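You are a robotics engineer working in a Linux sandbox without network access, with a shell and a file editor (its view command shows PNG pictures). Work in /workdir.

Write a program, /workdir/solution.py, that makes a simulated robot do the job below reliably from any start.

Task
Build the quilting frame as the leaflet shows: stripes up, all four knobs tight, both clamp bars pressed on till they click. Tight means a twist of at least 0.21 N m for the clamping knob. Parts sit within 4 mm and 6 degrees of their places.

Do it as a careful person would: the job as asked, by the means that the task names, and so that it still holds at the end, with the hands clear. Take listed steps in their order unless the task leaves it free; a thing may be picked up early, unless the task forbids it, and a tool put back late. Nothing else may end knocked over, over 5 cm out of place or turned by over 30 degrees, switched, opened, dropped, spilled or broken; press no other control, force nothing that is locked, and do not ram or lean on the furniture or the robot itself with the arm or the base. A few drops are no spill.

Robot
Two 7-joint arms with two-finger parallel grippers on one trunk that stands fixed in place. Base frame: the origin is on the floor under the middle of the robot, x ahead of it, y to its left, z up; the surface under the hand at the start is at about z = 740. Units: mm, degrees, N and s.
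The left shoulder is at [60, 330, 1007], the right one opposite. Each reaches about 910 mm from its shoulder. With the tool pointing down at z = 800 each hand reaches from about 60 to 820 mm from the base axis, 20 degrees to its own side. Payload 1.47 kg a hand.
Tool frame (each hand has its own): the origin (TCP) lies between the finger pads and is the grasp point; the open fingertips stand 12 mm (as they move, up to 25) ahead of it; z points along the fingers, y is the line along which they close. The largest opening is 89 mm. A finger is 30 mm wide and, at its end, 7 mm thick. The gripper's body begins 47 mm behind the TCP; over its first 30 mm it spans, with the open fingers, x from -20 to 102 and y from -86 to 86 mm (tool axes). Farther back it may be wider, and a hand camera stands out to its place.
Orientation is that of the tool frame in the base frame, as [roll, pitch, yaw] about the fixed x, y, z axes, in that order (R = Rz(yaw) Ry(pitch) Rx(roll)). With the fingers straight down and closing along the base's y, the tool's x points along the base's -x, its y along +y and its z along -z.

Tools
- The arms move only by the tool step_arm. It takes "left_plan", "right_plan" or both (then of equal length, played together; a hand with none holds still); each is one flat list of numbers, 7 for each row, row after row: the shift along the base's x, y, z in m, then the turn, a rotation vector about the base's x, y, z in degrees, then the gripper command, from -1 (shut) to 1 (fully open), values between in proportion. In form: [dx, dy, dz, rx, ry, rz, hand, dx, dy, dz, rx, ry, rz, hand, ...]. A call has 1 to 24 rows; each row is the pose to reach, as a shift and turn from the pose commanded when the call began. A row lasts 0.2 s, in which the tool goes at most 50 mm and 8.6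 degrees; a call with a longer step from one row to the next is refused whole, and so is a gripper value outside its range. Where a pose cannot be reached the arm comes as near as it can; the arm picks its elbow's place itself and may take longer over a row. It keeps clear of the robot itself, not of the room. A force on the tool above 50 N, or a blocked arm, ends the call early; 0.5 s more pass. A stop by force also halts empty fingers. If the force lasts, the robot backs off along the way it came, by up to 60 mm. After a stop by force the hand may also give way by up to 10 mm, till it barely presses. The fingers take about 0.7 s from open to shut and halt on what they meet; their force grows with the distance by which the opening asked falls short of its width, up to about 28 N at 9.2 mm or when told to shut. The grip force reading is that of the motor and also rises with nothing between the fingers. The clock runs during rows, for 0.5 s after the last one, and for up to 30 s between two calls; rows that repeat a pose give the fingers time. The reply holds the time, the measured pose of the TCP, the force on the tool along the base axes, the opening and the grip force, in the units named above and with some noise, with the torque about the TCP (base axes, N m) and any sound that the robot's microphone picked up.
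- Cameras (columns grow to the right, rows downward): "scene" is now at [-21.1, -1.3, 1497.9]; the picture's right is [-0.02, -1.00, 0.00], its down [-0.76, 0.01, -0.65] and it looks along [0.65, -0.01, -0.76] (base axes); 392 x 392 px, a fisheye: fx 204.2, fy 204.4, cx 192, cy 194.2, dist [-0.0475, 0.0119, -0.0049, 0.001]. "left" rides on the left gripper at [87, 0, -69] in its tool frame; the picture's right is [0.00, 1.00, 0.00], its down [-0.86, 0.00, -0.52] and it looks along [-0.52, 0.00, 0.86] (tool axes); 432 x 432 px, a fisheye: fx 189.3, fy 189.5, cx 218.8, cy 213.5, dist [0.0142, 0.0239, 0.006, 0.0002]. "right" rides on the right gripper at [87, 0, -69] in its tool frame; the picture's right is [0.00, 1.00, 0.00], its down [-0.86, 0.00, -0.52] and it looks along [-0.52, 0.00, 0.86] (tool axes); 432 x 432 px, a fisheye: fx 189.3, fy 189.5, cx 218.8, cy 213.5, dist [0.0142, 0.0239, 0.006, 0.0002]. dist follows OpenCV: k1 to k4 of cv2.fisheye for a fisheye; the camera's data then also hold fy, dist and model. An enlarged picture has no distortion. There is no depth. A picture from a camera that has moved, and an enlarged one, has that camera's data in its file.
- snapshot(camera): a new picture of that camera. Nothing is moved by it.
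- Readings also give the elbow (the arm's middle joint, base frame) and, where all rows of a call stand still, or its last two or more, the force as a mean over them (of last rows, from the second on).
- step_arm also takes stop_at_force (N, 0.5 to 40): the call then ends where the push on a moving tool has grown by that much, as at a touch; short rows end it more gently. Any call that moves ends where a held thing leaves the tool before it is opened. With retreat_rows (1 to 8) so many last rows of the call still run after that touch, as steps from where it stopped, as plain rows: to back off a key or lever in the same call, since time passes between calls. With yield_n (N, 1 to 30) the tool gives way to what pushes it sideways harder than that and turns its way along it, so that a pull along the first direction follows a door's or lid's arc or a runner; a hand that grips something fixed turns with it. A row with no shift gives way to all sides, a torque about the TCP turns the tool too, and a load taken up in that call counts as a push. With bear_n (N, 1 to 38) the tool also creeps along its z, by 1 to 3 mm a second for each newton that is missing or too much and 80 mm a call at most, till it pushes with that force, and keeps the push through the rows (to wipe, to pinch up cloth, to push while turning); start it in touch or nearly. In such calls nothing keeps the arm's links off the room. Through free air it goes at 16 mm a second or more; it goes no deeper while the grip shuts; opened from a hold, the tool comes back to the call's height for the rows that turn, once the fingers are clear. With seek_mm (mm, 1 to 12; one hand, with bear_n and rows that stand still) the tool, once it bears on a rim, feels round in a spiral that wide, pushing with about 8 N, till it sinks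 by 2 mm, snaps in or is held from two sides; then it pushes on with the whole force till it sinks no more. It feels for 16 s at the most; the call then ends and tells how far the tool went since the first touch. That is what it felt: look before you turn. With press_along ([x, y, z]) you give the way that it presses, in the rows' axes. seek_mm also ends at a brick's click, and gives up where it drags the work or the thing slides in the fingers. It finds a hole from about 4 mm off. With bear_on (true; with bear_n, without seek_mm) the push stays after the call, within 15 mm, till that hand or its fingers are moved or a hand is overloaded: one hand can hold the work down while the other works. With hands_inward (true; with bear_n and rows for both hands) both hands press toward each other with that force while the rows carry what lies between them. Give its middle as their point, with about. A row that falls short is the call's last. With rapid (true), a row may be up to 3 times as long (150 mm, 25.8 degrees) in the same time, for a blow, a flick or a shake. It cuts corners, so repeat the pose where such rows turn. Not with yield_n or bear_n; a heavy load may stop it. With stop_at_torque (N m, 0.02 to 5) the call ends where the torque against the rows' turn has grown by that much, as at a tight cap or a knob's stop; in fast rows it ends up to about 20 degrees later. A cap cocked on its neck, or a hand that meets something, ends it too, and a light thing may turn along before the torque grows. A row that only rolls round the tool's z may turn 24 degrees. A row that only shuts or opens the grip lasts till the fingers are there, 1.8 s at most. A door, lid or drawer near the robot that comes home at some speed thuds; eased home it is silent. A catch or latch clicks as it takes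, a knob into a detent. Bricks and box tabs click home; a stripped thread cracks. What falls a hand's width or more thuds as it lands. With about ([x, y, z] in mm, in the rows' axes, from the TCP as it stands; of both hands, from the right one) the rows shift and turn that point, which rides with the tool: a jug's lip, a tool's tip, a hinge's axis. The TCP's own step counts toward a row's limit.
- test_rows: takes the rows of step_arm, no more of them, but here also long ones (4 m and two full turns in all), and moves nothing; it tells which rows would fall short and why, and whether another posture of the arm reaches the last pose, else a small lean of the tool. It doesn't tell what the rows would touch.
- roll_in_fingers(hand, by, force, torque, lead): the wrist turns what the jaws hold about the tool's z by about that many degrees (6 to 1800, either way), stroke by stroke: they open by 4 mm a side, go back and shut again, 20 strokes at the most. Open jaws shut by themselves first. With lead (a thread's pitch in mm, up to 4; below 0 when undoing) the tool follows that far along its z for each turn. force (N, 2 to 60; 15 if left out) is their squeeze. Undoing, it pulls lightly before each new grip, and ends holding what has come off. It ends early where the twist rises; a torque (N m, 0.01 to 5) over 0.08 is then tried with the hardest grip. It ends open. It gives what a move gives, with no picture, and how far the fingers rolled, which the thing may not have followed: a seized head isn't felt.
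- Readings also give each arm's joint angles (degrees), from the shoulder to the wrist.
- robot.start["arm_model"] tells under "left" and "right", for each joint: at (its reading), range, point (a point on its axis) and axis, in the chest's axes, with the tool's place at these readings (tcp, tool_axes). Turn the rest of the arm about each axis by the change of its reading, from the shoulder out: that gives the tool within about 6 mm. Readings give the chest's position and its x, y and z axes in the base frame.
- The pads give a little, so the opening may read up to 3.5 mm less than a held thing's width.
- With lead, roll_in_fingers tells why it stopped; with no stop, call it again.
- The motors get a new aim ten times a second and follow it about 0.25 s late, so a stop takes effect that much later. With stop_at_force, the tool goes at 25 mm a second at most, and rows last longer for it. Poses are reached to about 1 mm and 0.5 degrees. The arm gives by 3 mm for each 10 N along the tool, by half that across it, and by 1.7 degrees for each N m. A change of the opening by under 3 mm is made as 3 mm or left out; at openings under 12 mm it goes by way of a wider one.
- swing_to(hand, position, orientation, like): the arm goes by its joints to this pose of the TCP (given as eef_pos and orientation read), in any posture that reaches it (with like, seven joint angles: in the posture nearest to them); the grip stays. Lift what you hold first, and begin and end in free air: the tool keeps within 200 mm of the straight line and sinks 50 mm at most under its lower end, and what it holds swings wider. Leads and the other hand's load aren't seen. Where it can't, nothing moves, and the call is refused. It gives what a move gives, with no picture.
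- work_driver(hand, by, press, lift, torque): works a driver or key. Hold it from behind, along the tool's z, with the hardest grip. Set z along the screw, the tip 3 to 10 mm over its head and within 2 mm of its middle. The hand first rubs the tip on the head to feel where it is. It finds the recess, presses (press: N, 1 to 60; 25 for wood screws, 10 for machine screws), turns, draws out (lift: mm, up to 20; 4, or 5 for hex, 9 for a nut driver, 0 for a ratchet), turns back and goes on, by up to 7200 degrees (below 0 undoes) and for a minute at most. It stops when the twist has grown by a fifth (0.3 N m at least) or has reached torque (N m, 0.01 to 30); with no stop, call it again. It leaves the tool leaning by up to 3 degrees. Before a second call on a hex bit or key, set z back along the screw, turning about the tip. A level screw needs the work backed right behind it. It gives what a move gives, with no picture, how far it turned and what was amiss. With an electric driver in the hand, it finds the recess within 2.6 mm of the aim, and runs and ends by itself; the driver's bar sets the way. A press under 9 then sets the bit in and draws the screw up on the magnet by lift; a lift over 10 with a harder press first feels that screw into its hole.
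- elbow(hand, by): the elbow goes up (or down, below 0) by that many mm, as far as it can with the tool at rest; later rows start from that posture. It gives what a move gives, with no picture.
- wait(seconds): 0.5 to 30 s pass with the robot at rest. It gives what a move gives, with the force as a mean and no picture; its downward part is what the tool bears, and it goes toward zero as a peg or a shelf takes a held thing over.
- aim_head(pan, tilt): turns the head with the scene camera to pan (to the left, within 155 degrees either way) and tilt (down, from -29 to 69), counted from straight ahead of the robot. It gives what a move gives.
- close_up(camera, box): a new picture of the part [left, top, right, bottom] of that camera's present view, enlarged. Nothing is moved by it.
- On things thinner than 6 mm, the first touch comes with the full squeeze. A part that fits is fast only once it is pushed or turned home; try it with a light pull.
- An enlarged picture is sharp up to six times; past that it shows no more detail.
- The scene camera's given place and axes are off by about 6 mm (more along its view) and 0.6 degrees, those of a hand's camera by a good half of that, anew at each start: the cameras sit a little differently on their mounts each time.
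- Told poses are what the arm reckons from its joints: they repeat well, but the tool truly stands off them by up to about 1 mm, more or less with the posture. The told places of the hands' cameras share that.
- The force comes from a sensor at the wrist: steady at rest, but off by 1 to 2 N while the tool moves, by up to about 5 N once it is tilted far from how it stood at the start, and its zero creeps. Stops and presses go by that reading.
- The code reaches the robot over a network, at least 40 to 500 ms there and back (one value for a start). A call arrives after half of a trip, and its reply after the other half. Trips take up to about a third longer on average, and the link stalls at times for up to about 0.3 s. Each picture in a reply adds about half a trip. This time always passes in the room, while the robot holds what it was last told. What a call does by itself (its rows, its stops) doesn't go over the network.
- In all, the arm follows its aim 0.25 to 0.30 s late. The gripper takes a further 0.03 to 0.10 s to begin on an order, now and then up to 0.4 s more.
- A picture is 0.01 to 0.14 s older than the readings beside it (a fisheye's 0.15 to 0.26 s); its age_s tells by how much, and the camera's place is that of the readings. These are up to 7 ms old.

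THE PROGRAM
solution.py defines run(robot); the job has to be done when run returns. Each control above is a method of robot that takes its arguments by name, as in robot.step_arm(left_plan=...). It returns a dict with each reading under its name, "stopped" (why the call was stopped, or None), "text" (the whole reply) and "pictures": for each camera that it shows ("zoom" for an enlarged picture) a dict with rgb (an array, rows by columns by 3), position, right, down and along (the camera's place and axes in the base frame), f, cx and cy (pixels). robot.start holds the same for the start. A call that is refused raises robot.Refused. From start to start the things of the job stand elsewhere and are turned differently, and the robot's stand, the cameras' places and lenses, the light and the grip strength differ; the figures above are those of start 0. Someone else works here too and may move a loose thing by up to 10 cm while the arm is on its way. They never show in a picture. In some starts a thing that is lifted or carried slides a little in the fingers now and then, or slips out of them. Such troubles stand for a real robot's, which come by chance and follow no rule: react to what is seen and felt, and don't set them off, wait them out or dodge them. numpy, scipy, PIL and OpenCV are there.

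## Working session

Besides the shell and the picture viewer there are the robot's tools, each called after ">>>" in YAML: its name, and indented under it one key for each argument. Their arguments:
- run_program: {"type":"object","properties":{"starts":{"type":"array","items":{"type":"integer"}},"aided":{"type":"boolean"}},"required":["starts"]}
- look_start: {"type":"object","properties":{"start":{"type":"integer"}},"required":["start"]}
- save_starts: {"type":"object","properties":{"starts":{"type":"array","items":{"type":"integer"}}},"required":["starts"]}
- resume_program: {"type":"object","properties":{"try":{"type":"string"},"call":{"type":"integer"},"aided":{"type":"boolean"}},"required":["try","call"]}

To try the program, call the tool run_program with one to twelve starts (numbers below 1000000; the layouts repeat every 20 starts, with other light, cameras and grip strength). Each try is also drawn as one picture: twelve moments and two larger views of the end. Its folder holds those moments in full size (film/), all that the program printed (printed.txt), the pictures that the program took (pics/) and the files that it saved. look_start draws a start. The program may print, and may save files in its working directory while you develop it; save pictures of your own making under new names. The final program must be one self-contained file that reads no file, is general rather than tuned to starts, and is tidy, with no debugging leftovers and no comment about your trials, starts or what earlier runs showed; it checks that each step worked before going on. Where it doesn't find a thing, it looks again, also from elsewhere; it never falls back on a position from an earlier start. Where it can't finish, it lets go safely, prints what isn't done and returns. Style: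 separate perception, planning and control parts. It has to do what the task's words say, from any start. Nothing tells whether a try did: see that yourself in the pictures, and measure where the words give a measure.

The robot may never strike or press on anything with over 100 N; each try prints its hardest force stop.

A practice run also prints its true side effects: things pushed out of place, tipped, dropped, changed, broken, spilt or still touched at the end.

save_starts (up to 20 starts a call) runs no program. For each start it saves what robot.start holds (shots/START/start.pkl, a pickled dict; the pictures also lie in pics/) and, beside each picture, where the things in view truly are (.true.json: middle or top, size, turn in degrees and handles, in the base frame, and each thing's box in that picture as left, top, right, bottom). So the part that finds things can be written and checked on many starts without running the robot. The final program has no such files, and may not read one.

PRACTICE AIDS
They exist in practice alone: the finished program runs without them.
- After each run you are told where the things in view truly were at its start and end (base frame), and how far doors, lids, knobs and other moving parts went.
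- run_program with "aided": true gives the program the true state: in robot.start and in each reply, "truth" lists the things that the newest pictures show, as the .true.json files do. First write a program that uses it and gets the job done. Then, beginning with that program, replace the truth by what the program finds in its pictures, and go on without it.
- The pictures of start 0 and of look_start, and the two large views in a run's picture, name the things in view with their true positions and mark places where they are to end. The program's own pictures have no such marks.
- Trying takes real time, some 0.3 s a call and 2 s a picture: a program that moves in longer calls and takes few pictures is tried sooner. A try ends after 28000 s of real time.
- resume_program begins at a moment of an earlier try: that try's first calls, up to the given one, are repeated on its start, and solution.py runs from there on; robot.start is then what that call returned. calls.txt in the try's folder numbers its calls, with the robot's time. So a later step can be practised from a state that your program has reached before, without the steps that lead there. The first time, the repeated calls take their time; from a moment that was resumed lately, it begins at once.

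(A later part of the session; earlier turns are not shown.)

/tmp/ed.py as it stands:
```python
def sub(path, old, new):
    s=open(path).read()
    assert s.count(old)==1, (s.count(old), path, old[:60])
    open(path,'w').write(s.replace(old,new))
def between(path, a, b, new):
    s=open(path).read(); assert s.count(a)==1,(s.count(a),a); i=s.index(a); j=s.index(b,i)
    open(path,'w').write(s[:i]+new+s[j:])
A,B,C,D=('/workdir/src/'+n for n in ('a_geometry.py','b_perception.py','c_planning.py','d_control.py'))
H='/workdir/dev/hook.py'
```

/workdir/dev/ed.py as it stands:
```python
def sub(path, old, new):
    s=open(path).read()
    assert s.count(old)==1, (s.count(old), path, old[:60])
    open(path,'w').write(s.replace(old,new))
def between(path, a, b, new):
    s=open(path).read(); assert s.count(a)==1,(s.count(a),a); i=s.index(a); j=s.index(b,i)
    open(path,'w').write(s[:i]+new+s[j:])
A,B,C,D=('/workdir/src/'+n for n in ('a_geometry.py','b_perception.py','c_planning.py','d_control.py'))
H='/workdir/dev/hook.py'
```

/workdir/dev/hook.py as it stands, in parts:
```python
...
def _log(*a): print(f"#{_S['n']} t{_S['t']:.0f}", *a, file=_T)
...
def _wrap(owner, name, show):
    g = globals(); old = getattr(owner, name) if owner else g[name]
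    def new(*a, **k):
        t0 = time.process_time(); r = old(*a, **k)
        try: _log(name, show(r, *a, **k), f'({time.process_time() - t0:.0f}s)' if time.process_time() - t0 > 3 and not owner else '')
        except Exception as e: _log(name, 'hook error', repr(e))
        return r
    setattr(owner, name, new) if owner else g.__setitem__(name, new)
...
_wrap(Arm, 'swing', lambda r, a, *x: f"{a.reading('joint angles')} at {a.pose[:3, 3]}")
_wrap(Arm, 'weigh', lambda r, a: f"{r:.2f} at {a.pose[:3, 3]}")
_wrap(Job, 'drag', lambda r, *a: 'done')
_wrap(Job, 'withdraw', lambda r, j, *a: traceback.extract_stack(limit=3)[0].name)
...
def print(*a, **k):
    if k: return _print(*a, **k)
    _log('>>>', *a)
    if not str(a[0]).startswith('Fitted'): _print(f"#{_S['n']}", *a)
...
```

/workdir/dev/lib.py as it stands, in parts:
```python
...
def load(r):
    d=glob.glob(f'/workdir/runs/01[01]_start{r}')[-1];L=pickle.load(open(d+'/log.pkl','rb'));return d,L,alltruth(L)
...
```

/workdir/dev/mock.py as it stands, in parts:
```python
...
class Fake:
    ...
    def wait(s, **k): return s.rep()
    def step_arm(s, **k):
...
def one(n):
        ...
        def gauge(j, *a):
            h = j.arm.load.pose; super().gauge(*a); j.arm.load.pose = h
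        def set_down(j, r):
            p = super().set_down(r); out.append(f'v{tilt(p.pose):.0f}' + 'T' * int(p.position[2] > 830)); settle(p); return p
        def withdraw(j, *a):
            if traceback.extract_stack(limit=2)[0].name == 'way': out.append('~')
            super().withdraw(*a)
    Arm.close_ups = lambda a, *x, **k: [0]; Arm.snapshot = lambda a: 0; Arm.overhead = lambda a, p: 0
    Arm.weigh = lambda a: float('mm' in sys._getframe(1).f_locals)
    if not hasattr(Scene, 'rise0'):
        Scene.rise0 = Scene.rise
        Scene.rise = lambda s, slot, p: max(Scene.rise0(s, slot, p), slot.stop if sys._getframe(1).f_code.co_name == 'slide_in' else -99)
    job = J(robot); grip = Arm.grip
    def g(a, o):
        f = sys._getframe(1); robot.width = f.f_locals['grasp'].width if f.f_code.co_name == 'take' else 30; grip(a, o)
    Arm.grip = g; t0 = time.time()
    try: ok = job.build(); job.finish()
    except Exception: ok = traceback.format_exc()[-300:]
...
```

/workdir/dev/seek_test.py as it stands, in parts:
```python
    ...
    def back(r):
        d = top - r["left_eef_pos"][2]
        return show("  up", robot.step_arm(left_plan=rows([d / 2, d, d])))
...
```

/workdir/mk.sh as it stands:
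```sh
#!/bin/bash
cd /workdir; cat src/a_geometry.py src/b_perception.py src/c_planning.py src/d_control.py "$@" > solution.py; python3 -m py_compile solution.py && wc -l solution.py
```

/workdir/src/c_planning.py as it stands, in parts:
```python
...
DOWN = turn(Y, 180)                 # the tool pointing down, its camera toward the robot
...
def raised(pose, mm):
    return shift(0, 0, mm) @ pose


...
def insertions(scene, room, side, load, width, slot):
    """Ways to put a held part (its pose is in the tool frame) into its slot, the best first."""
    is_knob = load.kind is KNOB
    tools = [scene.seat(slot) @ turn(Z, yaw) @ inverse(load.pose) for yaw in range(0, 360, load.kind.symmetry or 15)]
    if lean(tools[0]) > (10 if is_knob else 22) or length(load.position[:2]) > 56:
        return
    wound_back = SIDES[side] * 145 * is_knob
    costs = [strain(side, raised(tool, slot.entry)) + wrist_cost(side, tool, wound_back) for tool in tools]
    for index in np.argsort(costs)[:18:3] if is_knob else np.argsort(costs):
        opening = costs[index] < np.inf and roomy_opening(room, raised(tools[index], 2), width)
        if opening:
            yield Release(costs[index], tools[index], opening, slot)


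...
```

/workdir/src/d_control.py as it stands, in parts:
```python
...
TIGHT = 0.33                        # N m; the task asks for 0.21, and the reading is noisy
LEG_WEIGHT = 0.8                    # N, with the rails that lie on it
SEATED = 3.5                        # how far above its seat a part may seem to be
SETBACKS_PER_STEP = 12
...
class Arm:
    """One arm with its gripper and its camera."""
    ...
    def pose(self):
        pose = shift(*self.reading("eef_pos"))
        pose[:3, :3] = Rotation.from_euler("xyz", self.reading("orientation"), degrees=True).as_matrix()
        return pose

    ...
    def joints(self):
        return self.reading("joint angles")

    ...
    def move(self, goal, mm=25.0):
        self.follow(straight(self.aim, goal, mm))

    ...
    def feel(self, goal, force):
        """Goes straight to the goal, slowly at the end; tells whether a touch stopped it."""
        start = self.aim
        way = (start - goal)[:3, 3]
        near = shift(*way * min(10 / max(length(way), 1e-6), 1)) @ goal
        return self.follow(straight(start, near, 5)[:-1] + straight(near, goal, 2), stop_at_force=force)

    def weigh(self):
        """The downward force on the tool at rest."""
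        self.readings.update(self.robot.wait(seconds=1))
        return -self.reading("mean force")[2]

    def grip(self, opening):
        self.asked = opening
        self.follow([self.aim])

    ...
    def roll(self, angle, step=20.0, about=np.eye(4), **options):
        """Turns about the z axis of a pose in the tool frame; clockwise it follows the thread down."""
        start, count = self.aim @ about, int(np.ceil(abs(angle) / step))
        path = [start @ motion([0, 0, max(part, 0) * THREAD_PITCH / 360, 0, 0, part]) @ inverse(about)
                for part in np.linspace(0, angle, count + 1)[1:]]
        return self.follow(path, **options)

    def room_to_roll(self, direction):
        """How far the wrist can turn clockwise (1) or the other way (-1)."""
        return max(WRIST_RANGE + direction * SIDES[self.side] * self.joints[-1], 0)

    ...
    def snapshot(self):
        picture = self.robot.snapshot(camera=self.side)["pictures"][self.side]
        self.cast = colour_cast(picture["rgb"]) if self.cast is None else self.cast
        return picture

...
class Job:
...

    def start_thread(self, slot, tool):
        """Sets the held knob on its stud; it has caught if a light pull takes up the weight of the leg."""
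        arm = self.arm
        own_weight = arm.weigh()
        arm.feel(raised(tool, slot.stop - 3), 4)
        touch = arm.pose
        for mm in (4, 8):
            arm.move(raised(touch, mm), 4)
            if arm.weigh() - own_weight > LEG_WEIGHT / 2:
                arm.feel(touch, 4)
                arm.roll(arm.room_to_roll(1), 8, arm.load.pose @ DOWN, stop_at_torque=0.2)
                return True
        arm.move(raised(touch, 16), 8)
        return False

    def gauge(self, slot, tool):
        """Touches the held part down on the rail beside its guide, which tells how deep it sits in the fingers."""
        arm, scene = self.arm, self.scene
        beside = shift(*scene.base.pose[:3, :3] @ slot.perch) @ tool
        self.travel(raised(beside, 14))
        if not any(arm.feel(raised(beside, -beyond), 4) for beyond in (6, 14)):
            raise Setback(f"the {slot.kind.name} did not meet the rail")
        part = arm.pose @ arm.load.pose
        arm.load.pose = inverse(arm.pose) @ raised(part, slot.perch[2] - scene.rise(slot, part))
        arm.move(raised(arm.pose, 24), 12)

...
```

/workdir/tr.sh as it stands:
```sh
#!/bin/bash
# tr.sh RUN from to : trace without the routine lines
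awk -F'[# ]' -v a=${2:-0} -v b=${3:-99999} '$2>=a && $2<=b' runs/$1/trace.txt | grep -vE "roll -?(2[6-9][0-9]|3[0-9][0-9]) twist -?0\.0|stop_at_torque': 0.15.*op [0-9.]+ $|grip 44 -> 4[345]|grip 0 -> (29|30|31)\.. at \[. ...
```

```bash
cd /workdir; for s in 201 205 209 210 211 212 213 215; do echo "== $s"; grep -E "weigh|insert (True|False)|=====.*knob" runs/031_start$s/trace.txt | awk '/=====/{printf "\n"; on=1} /weigh/{gsub(/[\[\]]/,""); printf "%s@%s ", $4, $NF; w=1} /insert/{if(w)printf "%s | ", substr($4,1,1); w=0}' | cut -c1-700; echo; done
```

```text
== 201

-0.02@899. 1.09@894.3 T | 
0.13@900.9 2.43@895.3 T | 
0.42@900.1 0.64@895.3 0.68@899.3 F | 0.55@899.9 0.56@895.8 0.62@899.2 F | 0.56@900.1 0.67@898.3 0.68@901.5 F | 0.71@900.6 0.66@895.9 0.67@899.1 F | 0.80@900.5 0.62@895.9 0.77@899.2 F | 0.82@900.4 0.93@898. 0.98@901.9 F | 0.71@899.9 1.00@897.7 0.99@902. F | 0.89@894.6 0.96@892. 1.02@896. F | 0.99@894.7 1.12@889.7 1.08@893.7 F | 0.98@894.7 0.98@892.3 1.09@896.2 F | 0.99@894.8 1.09@889.8 0.96@893. F | 
0.81@899.8 1.07@895.3 1.12@899.3 F | 0.95@899.8 0.98@895. 1.02@899.3 F | 0.84@900.1 0.98@895.3 0.95@899.2 F | 0.83@899.9 1.01@895. 1.08@899.3 F | 0.87@899.7 0.95@895.3 0.91@899.2 F | 0.87@899.9 0.98@895.2 1.02@899.3 F | 0.77@900.1 1.05@897.8 1.08@901.9 F | 0.92@899.9 0.92@895.2 0.88@899.1 F | 1.04@900.1 1.07@897.4 1.21@901.4 F | 1.02@900.2 1.02@897.6 1.15@901.4 F | 0.93@899.9 0.93@897.7 1.20@902. F | 0.85@899.2 1.14@897.2 1.03@901.2 F | 
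1.12@901.2 1.08@896. 1.22@899.4 F | 0.91@901.1 0.87@894.7 1.04@900.1 F | 1.04@900.7 1.02@898.4 1.17@902.8 F | 0.90@900.6 0.91@896.2 0.91@899.4 F | 0.91@900.6 1.01@895.9 1.10@900. F | 0.96@900.3 0.95@895.9 0.96@899.9 F | 0.67@901.2 0.93@898.6 0.88@902.3 F | 0.76@900.5 0.76@897.7 0.80@901.8 F | 0.74@901. 0.79@894.9 0.88@898.9 F | 0.79@897.5 0.88@893.9 0.79@897.8 F | 0.78@896.2 0.84@894. 0.92@898. F | 0.83@895.7 0.77@894. 0.80@897.2 F | 
0.55@900. 0.64@895.4 0.75@899. F | 0.69@900. 0.68@895.3 0.81@899.5 F | 0.58@899.9 0.79@897.9 0.79@902. F | 0.80@899.6 0.90@895.2 0.90@898.9 F | 0.94@899.9 0.85@895.3 1.01@899.6 F | 0.89@900.2 1.04@895.3 1.01@899.7 F | 0.82@900.6 1.03@897.8 0.99@901.7 F | 1.06@899.9 1.00@895.1 1.10@899.5 F | 1.12@900.5 1.12@897.7 0.97@902.6 F | 0.83@899.5 1.03@897.8 0.99@901.7 F | 0.92@900. 0.96@898.4 1.08@901.8 F | 0.76@899.8 0.96@897.9 0.97@902. F | 
0.87@899.9 1.02@895.6 0.94@899.9 F | 1.02@900.4 3.18@895. T | 
0.25@900.6 0.19@895.8 0.28@899.7 F | 0.36@900.1 0.31@895.6 0.46@899.3 F | 0.23@900.2 0.42@898. 0.50@901.8 F | 0.29@899.6 0.26@895.6 0.38@899.7 F | 0.27@900.9 0.41@895.8 0.48@899.5 F | 0.24@900.6 0.20@898.7 0.39@902.3 F | 0.09@900.9 0.38@898.6 0.28@902.6 F | 0.02@900.5 0.40@898.5 0.27@902.5 F | 0.45@901.2 0.58@898.5 0.39@902.7 F | 0.28@900.9 0.36@898.6 0.28@902.5 F | 0.18@901.1 0.31@898.5 0.38@902.7 F | 0.19@900.7 0.30@896.2 0.37@900. F | 
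0.33@900.3 0.35@895.7 0.52@898.7 F | 0.09@900.2 0.29@895.5 0.31@899.3 F | 0.03@900.3 0.39@897.9 0.24@901.9 F | 0.12@900.3 2.40@895. T | 

== 205


0.14@899.9 0.95@894.3 T | 

0.15@900.1 0.30@898. 0.28@901.6 F | 0.29@899.1 1.34@895.1 T | 
-0.69@900.8 -0.54@894.9 -0.33@899.4 F | -0.39@900.1 -0.43@895.3 -0.38@899.7 F | -0.12@900.1 -0.55@895.9 -0.45@899.2 F | -0.66@900.5 -0.49@895.6 -0.50@899.3 F | -0.67@900.1 -0.34@895.4 -0.68@899.8 F | -0.63@900.1 -0.79@895.6 -0.42@899.7 F | -0.53@900.4 -0.52@898.7 -0.56@902.4 F | -0.56@900.2 -0.33@895.6 -0.60@899.8 F | -0.47@900.6 -0.37@898.4 -0.43@902. F | -0.59@900.3 -0.34@895.4 -0.12@899.6 T | 
0.02@900.5 0.11@895.8 0.12@899.7 F | -0.02@899.9 0.07@895.4 -0.03@899. F | 0.07@900.2 0.08@895.7 0.05@899.3 F | 0.07@900.4 0.18@897.2 0.03@902. F | -0.05@900.3 0.05@897.9 0.05@901.8 F | 0.11@900.3 0.08@898.8 0.15@901.6 F | -0.01@900.5 -0.19@898.1 -0.02@901.8 F | -0.08@900.1 -0.00@897.9 -0.13@902. F | 0.01@899.8 0.07@898.4 -0.02@901.6 F | -0.15@900.1 -0.04@895.8 0.16@899.7 F | -0.02@900.8 0.16@898.1 0.12@901.8 F | -0.05@899.8 0.10@897.8 0.07@901.9 F | 
-0.05@900.4 -0.03@895.5 0.03@899.7 F | -0.06@900.1 0.08@895.8 0.14@899.4 F | 0.05@900.4 -0.02@895.8 -0.06@899.6 F | -0.07@900.4 2.13@895.1 T | 

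== 209

-0.07@900. 1.10@894.7 T | 
0.31@896.2 1.53@891.4 T | 
0.40@895.4 0.19@890.7 0.40@894.2 F | -0.07@895.4 0.18@890.6 0.13@894.3 F | 0.02@894.7 0.16@890.5 0.38@894.7 F | 0.15@895.2 0.12@890.5 0.39@894.9 F | 0.25@895.6 0.36@890.8 0.31@894.6 F | 0.11@895.3 0.22@890.2 0.19@894.8 F | 0.24@895.5 0.30@892.8 0.15@897.2 F | 0.33@894.9 0.10@892.8 0.12@897.3 F | 0.12@895.4 0.13@890.7 0.40@895. F | 0.11@894.4 0.33@888. 0.51@892.5 F | 0.28@894.5 0.35@891.2 0.39@894.8 F | 0.03@894.4 0.09@891.4 0.13@894.8 F | 
0.05@900.2 0.09@895.1 0.11@898.5 F | 0.16@900.4 0.14@894.9 0.19@898.6 F | 0.15@899.9 0.06@895. 0.02@899. F | -0.09@899.6 -0.00@897.5 -0.10@901.9 F | 0.06@899.6 0.06@895.2 0.21@899. F | 0.09@899.6 0.07@895.1 0.15@898.8 F | 0.03@900.1 0.12@895.3 0.26@898.7 F | 0.08@900.1 0.20@898. 0.39@901.5 F | -0.04@899.6 0.09@895.2 0.03@898.9 F | 0.29@899.9 0.23@898. 0.11@901.4 F | 0.03@900. 0.19@898.1 0.07@901.3 F | 0.27@899.7 0.25@898. 0.17@901.8 F | 
-0.05@899.6 0.04@894.6 0.18@899.4 F | 0.02@899.7 -0.17@894.7 -0.08@899.3 F | -0.37@899.7 0.24@895.4 T | 
-0.06@899.8 -0.01@894.8 -0.05@899.5 F | -0.20@899.9 -0.25@894.5 -0.21@899.4 F | -0.12@900.3 -0.19@895.2 -0.18@898.7 F | -0.20@899.9 -0.04@897.5 -0.05@900.9 F | -0.09@900. -0.11@894.5 -0.25@899. F | -0.42@900.1 -0.14@895.3 -0.11@899. F | -0.18@900.1 -0.10@897.8 -0.12@902.2 F | -0.26@899.8 -0.15@895.4 -0.26@899.3 F | -0.20@900.4 0.06@898. -0.26@902.1 F | -0.16@899.4 1.86@894.8 T | 

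== 210

-0.00@899.7 1.23@894.6 T | 
-0.32@900.6 1.08@895.5 T | 
-0.58@900.5 -0.33@898.4 -0.28@902. F | -0.69@900.9 -0.51@895.9 -0.45@899.5 F | -0.26@900.1 -0.41@898.3 -0.48@902.1 F | -0.34@900.7 0.58@895.6 T | 
0.15@899.8 0.03@895.7 0.38@899. F | 0.30@899.9 0.27@895.5 0.21@899.5 F | 0.22@900.6 0.29@898.2 0.44@901.9 F | 0.16@900.4 0.29@895.7 0.27@899.5 F | 0.06@900.2 0.03@895.7 0.31@899.2 F | 0.06@900.1 0.19@895.6 0.25@899.4 F | 0.02@900.2 0.30@898.2 0.29@902.1 F | 0.20@900.6 0.30@895.6 0.29@899.5 F | 0.20@900.3 0.23@897.7 0.25@902.3 F | 0.17@899.7 0.09@895.6 0.32@899.5 F | 0.33@900.8 0.25@898.3 0.23@902.2 F | -0.14@899.4 -0.03@894.5 0.13@898.5 F | 
-0.05@899.9 0.25@894.9 0.21@899.4 F | 0.11@899.9 0.12@895.7 0.23@899.4 F | 0.28@899.7 0.33@897.7 0.32@901.5 F | 0.15@900. 0.05@895.3 0.38@899.1 F | 0.18@900.2 0.16@895. 0.21@899.6 F | -0.00@900.1 0.03@895.5 0.12@899.2 F | 0.06@900.1 0.16@897.9 0.22@901.9 F | -0.01@899.4 0.05@895.4 0.27@899.2 F | 0.03@900.4 0.08@897.6 0.15@901.9 F | -0.20@899.7 -0.11@897.7 0.12@902. F | -0.03@900.6 0.05@898. -0.02@901.5 F | -0.01@899.7 0.15@897.8 0.08@901.4 F | 
-0.07@900.5 0.11@894.8 0.19@898.5 F | -0.07@899.6 2.02@895.1 T | 

== 211

-0.15@900.6 0.86@895.5 T | 
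0.64@900.1 1.58@895. T | 
0.49@900.4 0.71@896. 0.77@900.3 F | 0.31@900.6 0.29@896. 0.26@899.6 F | 0.31@900.4 0.40@896. 0.86@899.4 T | 

-0.51@900.3 -0.29@895.1 -0.24@899.4 F | -0.33@899.9 -0.26@895.2 -0.21@898.7 F | -0.32@899.9 -0.42@895. -0.06@899.4 F | -0.39@899.7 -0.22@894.6 -0.12@899.2 F | -0.24@899.6 -0.28@895.7 -0.18@899.9 F | -0.38@899.4 -0.25@895. -0.13@899.3 F | -0.36@899.4 -0.19@897.8 -0.04@901.4 F | -0.17@900.1 -0.18@895.5 -0.07@898.7 F | -0.12@899.6 -0.04@898.2 0.05@901.7 F | -0.25@899.7 -0.06@897.9 -0.06@901.9 F | -0.08@899.9 0.12@897.8 0.18@901.4 F | -0.07@900.2 0.07@897.7 0.06@901.3 F | 
0.12@900.7 2.48@894.8 T | 

== 212

0.68@901.4 1.84@895.4 T | 
0.70@899.9 0.58@895.2 0.43@899.5 F | 0.37@900. 0.01@895.7 0.71@899.5 F | 0.31@900. 2.91@894.7 T | 
0.50@900.9 0.44@896.2 0.62@900.1 F | 0.94@900.3 0.61@895.9 0.69@899.7 F | 0.82@900.8 0.78@898.4 0.63@902.5 F | 0.68@900.2 0.72@895.8 0.69@899.9 F | 0.75@900.3 0.81@895.8 0.80@899.6 F | 0.96@900.5 0.73@896. 0.90@899.8 F | 0.72@900.3 0.80@898.1 1.04@902.5 F | 0.63@900.1 0.73@895.4 0.62@900.1 F | 0.43@900.7 0.82@898.2 0.95@902.9 T | 
0.70@900.6 0.69@896.5 0.51@900. F | 0.77@900.9 0.22@896.4 0.64@900.2 F | 0.56@901.2 0.70@898.9 0.52@902.8 F | 0.85@901. 0.38@896.5 0.41@899.7 F | 0.57@900.6 0.87@898.7 0.47@902.8 F | 0.54@901.3 0.62@898.4 0.76@903. F | 0.29@901.1 0.72@898.6 T | 



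1.21@900.1 1.34@896. 1.14@899.9 F | 1.10@900.4 1.33@896.1 1.61@899.4 T | 

== 213

0.41@899.2 1.36@894.9 T | 
0.03@900.6 2.35@895.5 T | 

0.63@899.7 0.69@895.3 0.54@899.4 F | 0.65@900. 2.64@894.8 T | 

0.78@900.2 0.71@895.9 0.78@899.1 F | 0.77@900. 0.53@895.4 0.96@899.6 F | 0.83@900. 1.12@895.9 0.85@899.2 F | 0.64@900.3 0.55@897.9 1.07@902.1 T | 











1.27@900.3 0.87@895.5 1.04@899.4 F | 0.92@900.2 1.23@896. 1.47@899.3 T | 

== 215

-0.26@899.5 1.11@894.7 T | 
-0.76@900.7 1.29@895.2 T | 
0.24@900.4 0.22@895.6 0.20@899.4 F | 0.31@900. 0.29@895.8 0.19@899.5 F | 0.04@900.1 0.41@898.1 0.35@902.2 F | -0.01@899.9 0.42@895.5 T | 
-0.90@899.9 -0.91@895.6 -0.81@899.3 F | -0.86@900.2 -0.90@895.8 -0.84@899.2 F | -0.78@899.7 -1.07@897.7 -0.74@902.2 F | -0.80@900.6 -0.74@895.6 -0.86@899.1 F | -1.15@899.9 -0.87@895.6 -0.98@899.3 F | -1.20@899.6 0.96@895. T | 
```

```bash
cd /workdir; ./tr.sh 031_start213 660 1000 150 | grep -v "weigh\|fit_frame\|support" | head -120
```

```text
#663 t955 tq0.15 [498.3, -273.8, 882.7] F [-1.0, 0.3, -0.5] T [0.03, -0.02, -0.13] op 30.4 STOP15 the torque grew by the amount asked
#663 t955 roll 320 twist -0.13 j7 109.0 
#664 t956 roll 4 twist 0.20 j7 112.5 
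#665 t957 roll 4 twist 0.33 j7 116.1 
#666 t958 roll 4 twist 0.37 j7 119.9 
#667 t958 roll 4 twist 0.48 j7 123.9 
#670 t961 rise 1.1 
#670 t961 sits True knob [-72. 115.] score 0.95 
#670 t961 confirm >>> Fitted knob 
#670 t961 next_task ===== right knob [ 211.6 -273.9 754.3] -> [ 72. 115.] 
#676 t970 pin_down 0.84 knob at [ 215.4 -274.3 758.1] tilt 49.7 
#676 t970 fit_resting knob at [ 215.5 -274.3 758.3] tilt 49.2 
#682 t979 fit_resting knob at [ 213.7 -274.2 756.1] tilt 49.5 
#683 t982 feel4 [213.1, -264.8, 777.7] F [0.2, -0.5, -0.9] T [-0.02, 0.03, -0.01] op 47.2 
#684 t984 grip 0 -> 22.8 at [ 213.4 -264.3 780. ] lean 45 j7 160.1 
#686 t985 fit_held 0.49 moved [-2. -0.5 -0.3] [ 0. -1.1 0.1] knob at [ 211. -272.5 784.2] tilt 49.8 
#686 t985 >>> Setback: the knob can't be made out in the fingers.
#688 t987 choose_release cost 54 lean 33 slot False at [247.4 -76.3 785.3] open 37 
#692 t994 fit_held 0.84 moved [-3.7 4.5 2.3] [-32.8 -6.8 -6.5] knob at [252.1 -95.5 777.2] tilt 20.4 
#693 t997 feel2.5 [247.6, -75.9, 785.3] F [-0.4, -0.4, 0.6] T [0.05, 0.02, 0.03] op 18.8 STOP10 FORCE
#694 t998 grip 37 -> 37.2 at [247.6 -75.9 785.3] lean 33 j7 81.8 
#700 t1007 rise 0.0 
#700 t1007 sits True knob [ -72. -115.] score 0.83 
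#700 t1007 rise -0.7 
#700 t1007 sits True knob [-72. 115.] score 0.81 
#700 t1007 rise 0.8 
#700 t1007 sits True knob [ 72. -115.] score 0.98 
#700 t1007 inspect done 
#700 t1007 next_task ===== right knob [251.5 -95.6 760.9] -> [ 72. 115.] 
#704 t1017 swing [ 17.2 -23.5 0.5 121.3 0.2 82.2 -0.1] at [ 399.8 -220.5 1080.2] 
#704 t1017 withdraw use 
#710 t1022 pin_down 0.92 knob at [252. -90.5 757.7] tilt 3.9 
#710 t1022 fit_resting knob at [252. -90.5 756.6] tilt 0.0 
#715 t1027 fit_resting knob at [252. -90.6 756.6] tilt 0.0 
#716 t1030 feel4 [252.2, -91.0, 779.1] F [0.2, 0.0, -0.3] T [0.0, 0.05, 0.0] op 47.2 
#717 t1032 grip 0 -> 30.8 at [252.3 -91. 779.2] lean 0 j7 -12.5 
#719 t1033 fit_held 0.97 moved [-0.3 1.4 -0. ] [ 0.1 -0.4 0. ] knob at [253.1 -90.7 786.6] tilt 0.4 
#720 t1033 choose_release cost 0 lean 0 slot True at [ 353.8 -279.1 884.1] open 49 
#726 t1044 feel4 [353.3, -232.6, 884.2] F [0.4, -0.6, -0.1] T [0.07, 0.09, 0.0] op 30.8 STOP9 FORCE
#726 t1044 rise 0.1 
#728 t1045 fit_held 0.92 moved [-1.3 0.1 -0. ] [-0.1 0.1 0. ] knob at [ 354.8 -231.9 886. ] tilt 0.1 
#732 t1052 feel4 [353.6, -278.7, 891.6] F [0.8, -0.1, -0.1] T [0.02, 0.11, 0.0] op 30.8 STOP8 FORCE
#737 t1059 insert False (0, 0) 
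#738 t1059 choose_release cost 0 lean 0 slot True at [ 353.4 -278.5 884.2] open 49 
#744 t1067 feel4 [353.1, -232.5, 884.1] F [0.6, 0.0, -0.3] T [0.0, 0.09, 0.01] op 30.8 STOP8 FORCE
#744 t1067 rise -0.1 
#746 t1068 fit_held 0.94 moved [-0.5 0.2 -0. ] [-0.1 -0.5 0. ] knob at [ 355. -231.7 885.9] tilt 0.4 
#750 t1075 feel4 [353.2, -278.2, 891.7] F [0.5, -0.3, -0.3] T [0.06, 0.01, 0.0] op 30.8 STOP8 FORCE
#755 t1082 insert False (0, 0) 
#756 t1082 choose_release cost 0 lean 1 slot True at [ 353.2 -278.4 884.1] open 49 
#762 t1090 feel4 [352.4, -232.8, 884.1] F [0.5, 0.0, -0.3] T [-0.02, 0.07, 0.0] op 30.4 STOP9 FORCE
#762 t1090 rise 0.0 
#764 t1091 fit_held 0.98 moved [ 0.4 -0.4 -0. ] [ 0. -0.5 0. ] knob at [ 354.1 -232.2 886.1] tilt 0.6 
#768 t1098 feel4 [352.4, -277.2, 891.4] F [1.2, -0.4, -0.1] T [0.04, 0.08, 0.0] op 30.4 STOP8 FORCE
#773 t1105 insert False (1.3, 0) 
#774 t1105 choose_release cost 0 lean 1 slot True at [ 353.5 -278. 884.1] open 48 
#780 t1112 feel4 [353.1, -232.0, 884.1] F [0.6, -0.4, -0.1] T [0.05, 0.1, 0.0] op 30.4 STOP7 FORCE
#780 t1112 rise -0.0 
#782 t1114 fit_held 0.95 moved [ 0.2 -0. -0. ] [ 0. -0.6 -0. ] knob at [ 354.3 -231.7 885.6] tilt 0.6 
#786 t1120 feel4 [355.2, -279.0, 894.0] F [0.2, -0.4, -0.5] T [0.06, 0.08, -0.01] op 30.4 STOP7 FORCE
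#791 t1128 feel4 [355.4, -279.0, 894.1] F [0.5, -0.4, -0.8] T [0.06, 0.11, -0.01] op 30.0 
#792 t1134 tq0.2 [357.7, -278.4, 894.2] F [0.3, -1.0, 2.4] T [0.05, 0.14, -0.01] op 30.0 
#793 t1136 tq0.2 [357.2, -280.1, 894.0] F [-0.1, -0.5, 3.2] T [0.04, 0.13, -0.01] op 30.0 
#793 t1136 insert True (-1.3, 0) 
#794 t1137 grip 48 -> 48.4 at [ 357.3 -280.1 893.2] lean 2 j7 134.9 
#797 t1143 grip 0 -> 7.6 at [ 356.4 -279.1 883.5] lean 0 j7 -132.0 
#798 t1145 >>> Setback: the fingers did not close on the knob.
#803 t1149 rise -0.6 
#803 t1149 sits True knob [ -72. -115.] score 0.88 
#803 t1149 rise -0.5 
#803 t1149 sits True knob [-72. 115.] score 0.80 
#803 t1149 rise 0.1 
#803 t1149 sits True knob [ 72. -115.] score 0.98 
#803 t1149 inspect done 
#803 t1149 next_task ===== right knob [ 356.7 -278.7 871.4] -> [ 72. 115.] 
#807 t1158 swing [ 17.3 -23.4 0.5 121.1 0.2 82.3 -0.4] at [ 400.1 -220.1 1080.5] 
#807 t1158 withdraw use 
#813 t1163 pin_down 0.00 knob at [ 344.6 -281.8 835.3] tilt 38.9 
#813 t1163 >>> Setback: a knob is not where it was.
#818 t1172 rise -0.3 
#818 t1172 sits True knob [ -72. -115.] score 0.91 
#818 t1172 rise 0.4 
#818 t1172 sits True knob [-72. 115.] score 0.82 
#818 t1172 rise 1.4 
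#818 t1172 sits True knob [ 72. -115.] score 0.96 
#818 t1172 inspect done 
#822 t1181 swing [ 18.4 -23.5 -0.3 121.3 -0.2 82.2 -0.1] at [ 399.7 -219.9 1080. ] 
#822 t1181 withdraw use 
#825 t1184 search knob 0.87@[ 404.4 -217.7 776.8] 0.49@[ 398.9 -218.4 798.2] 0.32@[ 389.3 -236.5 857.3] 
#831 t1193 pin_down 0.92 knob at [ 405.3 -216.4 778.9] tilt 178.0 
#831 t1193 fit_resting knob at [ 405.2 -216.3 778.9] tilt 178.0 
#831 t1193 next_task ===== right knob [ 405.2 -216.3 779. ] -> [ 72. 115.] 
#837 t1203 pin_down 0.94 knob at [ 403.9 -216.3 778.8] tilt 178.9 
#837 t1203 fit_resting knob at [ 403.9 -216.3 778.8] tilt 179.1 
#837 t1203 >>> Setback: the right hand has no way to take a knob.
#839 t1210 test: right hand would fall short: row 16, 17 (row 16: joint 2, 7 at its end (1 is at the shoulder); short by 2.0 mm and 19.0 degrees; anot
#840 t1210 test: right hand would fall short: row 17 (row 17: joint 2, 7 at its end (1 is at the shoulder); short by 1.0 mm and 8.0 degrees; another p
#841 t1210 test: right hand would fall short: row 18, 19 (row 18: joint 2, 7 at its end (1 is at the shoulder); short by 2.0 mm and 12.0 degrees; anot
#844 t1217 swing [ 17.6 -23.7 0.2 121.5 0. 82. 0.1] at [ 399.7 -220.8 1079.9] 
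#844 t1217 withdraw way 
#849 t1224 rise -0.5 
#849 t1224 sits True knob [ -72. -115.] score 0.89 
#849 t1224 rise -0.2 
#849 t1224 sits True knob [-72. 115.] score 0.76 
#849 t1224 rise 0.6 
#849 t1224 sits True knob [ 72. -115.] score 0.96 
#849 t1224 inspect done 
#849 t1224 next_task ===== left knob [ 403.9 -216.3 778.9] -> [ 72. 115.] 
#853 t1235 swing [-35.5 -15.9 -6.1 114.6 -1.7 81.4 1.6] at [ 351. -598.9 1080.2] 
#853 t1235 withdraw park 
#854 t1238 swing [ 17.2 -23.6 0.6 121.4 0.1 82. -0.1] at [ 400.2 220.4 1080.4] 
#854 t1238 withdraw way 
#860 t1245 pin_down 0.92 knob at [ 403.5 -217.1 779. ] tilt 177.6 
#860 t1245 fit_resting knob at [ 403.5 -217.1 779.1] tilt 177.3 
#860 t1245 >>> Setback: the left hand can't get at a knob.
#865 t1257 rise -0.1 
#865 t1257 sits True knob [ -72. -115.] score 0.79 
#865 t1257 rise 0.4 
#865 t1257 sits True knob [-72. 115.] score 0.89 
#865 t1257 rise 2.8 
```

```bash
cd /workdir; cat > solution.py <<'E'
import numpy as np
def show(tag, robot):
    r = robot.wait(seconds=1)
    T = robot.snapshot(camera='left').get('truth', [])
    near = [(t['name'], np.round(t['centre'], 1).tolist(), t.get('tilt')) for t in T if np.hypot(t['centre'][0] - 448, t['centre'][1] - 14) < 25]
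    print(tag, r['left_eef_pos'], 'F', r['left_ft_force'], 'T', r['left_wrist_torque'], 'op', r['left_opening'], 'j7', r['left_joint angles'][-1], near)
def run(robot):
    print(robot.start['arm_model']['left']['range'] if 'arm_model' in robot.start else '')
    show('rest', robot)
    robot.step_arm(left_plan=[0, 0, 0.003, 0, 0, 0, -1] * 2); show('up3', robot)
    for k in range(7):
        r = robot.step_arm(left_plan=[0, 0, 0, 0, 0, 5, -1] * 2)
        show(f'ccw {5 * k + 5}', robot)
E
```

```text
(no output)
```

>>> resume_program:
  try: "027_start209"
  call: 370
  aided: true

```text
start 209: the program ran to its end; ended at 565 s after 26 calls; force stops 0; side effects: frame knob0 is still touched; picture: runs/032_start209/film.png
truly, at the start (base frame, mm): frame base middle [516.0, -103.0, 759.0], turned -92.0 degrees; frame leg middle [581.0, 85.0, 802.0], turned -92.0 degrees; frame leg middle [571.0, -294.0, 802.0], turned -92.0 degrees; frame leg middle [506.0, 87.0, 802.0], turned -92.0 degrees; frame leg middle [496.0, -292.0, 802.0], turned -92.0 degrees; short rail middle [518.0, 147.0, 754.0], turned -2.0 degrees; striped long rail middle [480.0, 208.0, 754.0], turned -2.0 degrees; short rail middle [504.0, -353.0, 754.0], turned -2.0 degrees; striped long rail middle [463.0, -412.0, 754.0], turned -2.0 degrees; clamping knob middle [325.0, -6.0, 756.0], turned 43.0 degrees; clamping knob middle [330.0, 90.0, 756.0], turned -14.0 degrees; clamping knob middle [414.0, -304.0, 756.0], turned 133.0 degrees; clamping knob middle [324.0, -207.0, 756.0], turned 31.0 degrees; clamp bar middle [537.0, 327.0, 750.0], turned 16.0 degrees; clamp bar middle [459.0, -543.0, 748.0], turned -164.0 degrees; bar rest middle [502.0, 273.0, 755.0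], turned -92.0 degrees
truly, at the end (base frame, mm): frame base middle [517.0, -103.0, 759.0], turned -92.0 degrees; frame leg middle [592.0, 10.0, 808.0], turned -92.0 degrees; frame leg middle [585.0, -220.0, 808.0], turned -91.0 degrees; frame leg middle [448.0, 14.0, 812.0], turned -89.0 degrees; frame leg middle [442.0, -216.0, 808.0], turned -92.0 degrees; short rail middle [519.0, 12.0, 837.0], turned -2.0 degrees; striped long rail middle [445.0, -101.0, 849.0], turned -91.0 degrees; short rail middle [513.0, -218.0, 835.0], turned -2.0 degrees; striped long rail middle [589.0, -105.0, 847.0], turned 88.0 degrees; clamping knob middle [447.0, 14.0, 872.0], turned -172.0 degrees; clamping knob middle [330.0, 90.0, 756.0], turned -14.0 degrees; clamping knob middle [414.0, -304.0, 756.0], turned 133.0 degrees; clamping knob middle [324.0, -207.0, 756.0], turned 31.0 degrees; clamp bar middle [537.0, 327.0, 750.0], turned 16.0 degrees; clamp bar middle [459.0, -543.0, 748.0], turned -164.0 degrees; red project board middle [471.0, -102.0, 744.0], turned -92.0 degrees
[[-175.0, 175.0], [-116.0, 118.0], [-175.0, 175.0], [-3.0, 181.0], [-175.0, 175.0], [-95.0, 178.0], [-175.0, 175.0]]
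rest [448.7, 12.3, 888.8] F [-0.7, -0.2, -1.0] T [0.0, 0.03, 0.03] op 30.0 j7 135.3 [('frame leg', [448.0, 14.0, 810.0], 1), ('clamping knob', [449.0, 14.0, 870.0], 1)]
up3 [449.1, 12.2, 892.0] F [-1.1, -0.2, -1.0] T [0.01, 0.07, 0.03] op 30.0 j7 135.2 [('frame leg', [449.0, 14.0, 813.0], 1), ('clamping knob', [449.0, 13.0, 873.0], 1)]
ccw 5 [449.0, 12.1, 891.7] F [-0.6, 0.2, -0.6] T [0.01, -0.05, -0.04] op 30.0 j7 139.7 [('frame leg', [448.0, 14.0, 812.0], 1), ('clamping knob', [449.0, 13.0, 873.0], 1)]
ccw 10 [448.8, 12.2, 891.6] F [-0.4, -0.4, 0.0] T [0.05, -0.05, -0.62] op 30.4 j7 144.4 [('frame leg', [448.0, 14.0, 812.0], 0), ('clamping knob', [448.0, 14.0, 873.0], 0)]
ccw 15 [448.7, 12.5, 891.2] F [-0.6, -0.9, -0.3] T [-0.04, -0.05, -0.37] op 30.7 j7 149.6 [('frame leg', [448.0, 15.0, 812.0], 1), ('clamping knob', [448.0, 15.0, 873.0], 1)]
ccw 20 [448.8, 12.5, 891.1] F [-0.5, -0.2, -0.5] T [-0.01, -0.1, -0.34] op 30.7 j7 154.1 [('frame leg', [448.0, 14.0, 812.0], 0), ('clamping knob', [448.0, 15.0, 872.0], 0)]
ccw 25 [448.7, 12.9, 891.3] F [-0.5, -0.1, -2.6] T [0.03, -0.07, -0.24] op 30.7 j7 159.3 [('frame leg', [448.0, 14.0, 812.0], 0), ('clamping knob', [448.0, 14.0, 873.0], 0)]
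ccw 30 [448.9, 12.8, 891.3] F [0.0, -0.4, -0.2] T [0.0, -0.05, -0.13] op 30.4 j7 164.1 [('frame leg', [448.0, 14.0, 812.0], 0), ('clamping knob', [448.0, 14.0, 872.0], 0)]
ccw 35 [448.8, 12.5, 891.2] F [-0.4, -0.2, -0.1] T [0.03, -0.08, -0.4] op 30.0 j7 168.8 [('frame leg', [448.0, 14.0, 812.0], 0), ('clamping knob', [447.0, 14.0, 872.0], 0)]
```

```bash
cd /workdir/dev; python3 - <<'E'
from ed import *
between(D, '''    def start_thread(self, slot, tool):''', '''    def gauge(self, slot, tool):''', '''    def start_thread(self, slot, tool):
        """Sets the held knob on its stud and gives it a first turn; one that has caught resists a slight turn back."""
        arm, axis = self.arm, self.arm.load.pose @ DOWN
        arm.feel(raised(tool, slot.stop - 3), 4)
        touch, slack = arm.aim, arm.twist
        for _ in range(7):
            arm.roll(-2, about=axis)
            if slack - arm.twist > CAUGHT:
                arm.move(touch)
                arm.roll(arm.room_to_roll(1), 8, axis, stop_at_torque=0.2)
                return True
        arm.move(raised(arm.pose, 16), 8)
        return False

''')
between(D, '''    def weigh(self):''', '''    def grip(self, opening):''', '')
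sub(D, '''LEG_WEIGHT = 0.8                    # N, with the rails that lie on it
''', '''CAUGHT = 0.1                        # N m; a knob that is not on its thread turns back with far less
''')
sub(C, 'SIDES[side] * 145 * is_knob', 'SIDES[side] * 135 * is_knob')
sub(H, '''_wrap(Arm, 'weigh', lambda r, a: f"{r:.2f} at {a.pose[:3, 3]}")
''', '''_feel = Arm.feel
def _f(a, goal, force):
    r = _feel(a, goal, force)
    if traceback.extract_stack(limit=2)[0].name == 'start_thread': _log(f'knobtouch {r} rise {(a.pose - goal)[2, 3] + 4.5:.1f} twist {a.twist:.2f} j7 {a.joints[-1]}')
    return r
Arm.feel = _f
''')
M='/workdir/dev/mock.py'
sub(M, "    Arm.weigh = lambda a: float('mm' in sys._getframe(1).f_locals)\n", "    G['CAUGHT'] = -1\n")
E
cd ..; ./mk.sh dev/hook.py; awk 'length>120' src/*.py; cd dev; export OMP_NUM_THREADS=1 OPENBLAS_NUM_THREADS=1; timeout 280 python3 mock.py 0 4 2>&1 | cut -c1-200
```

```text
2175 solution.py
0 True base [ 515. -123.] elbow room 320 swings 22 18s: ~ knl48 v10 knl90 v0 clr180 v90T clr90 v0T 
1 True base [494.  21.] elbow room 206 swings 22 14s:  
2 True base [ 453. -117.] elbow room 275 swings 24 24s: ~ knr90 v60 knl48 v0 knr90 v50 knr48 v10 
3 True base [ 424. -130.] elbow room 199 swings 23 16s: ~ ~ ~ ~ v0 ~ ~ 
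```

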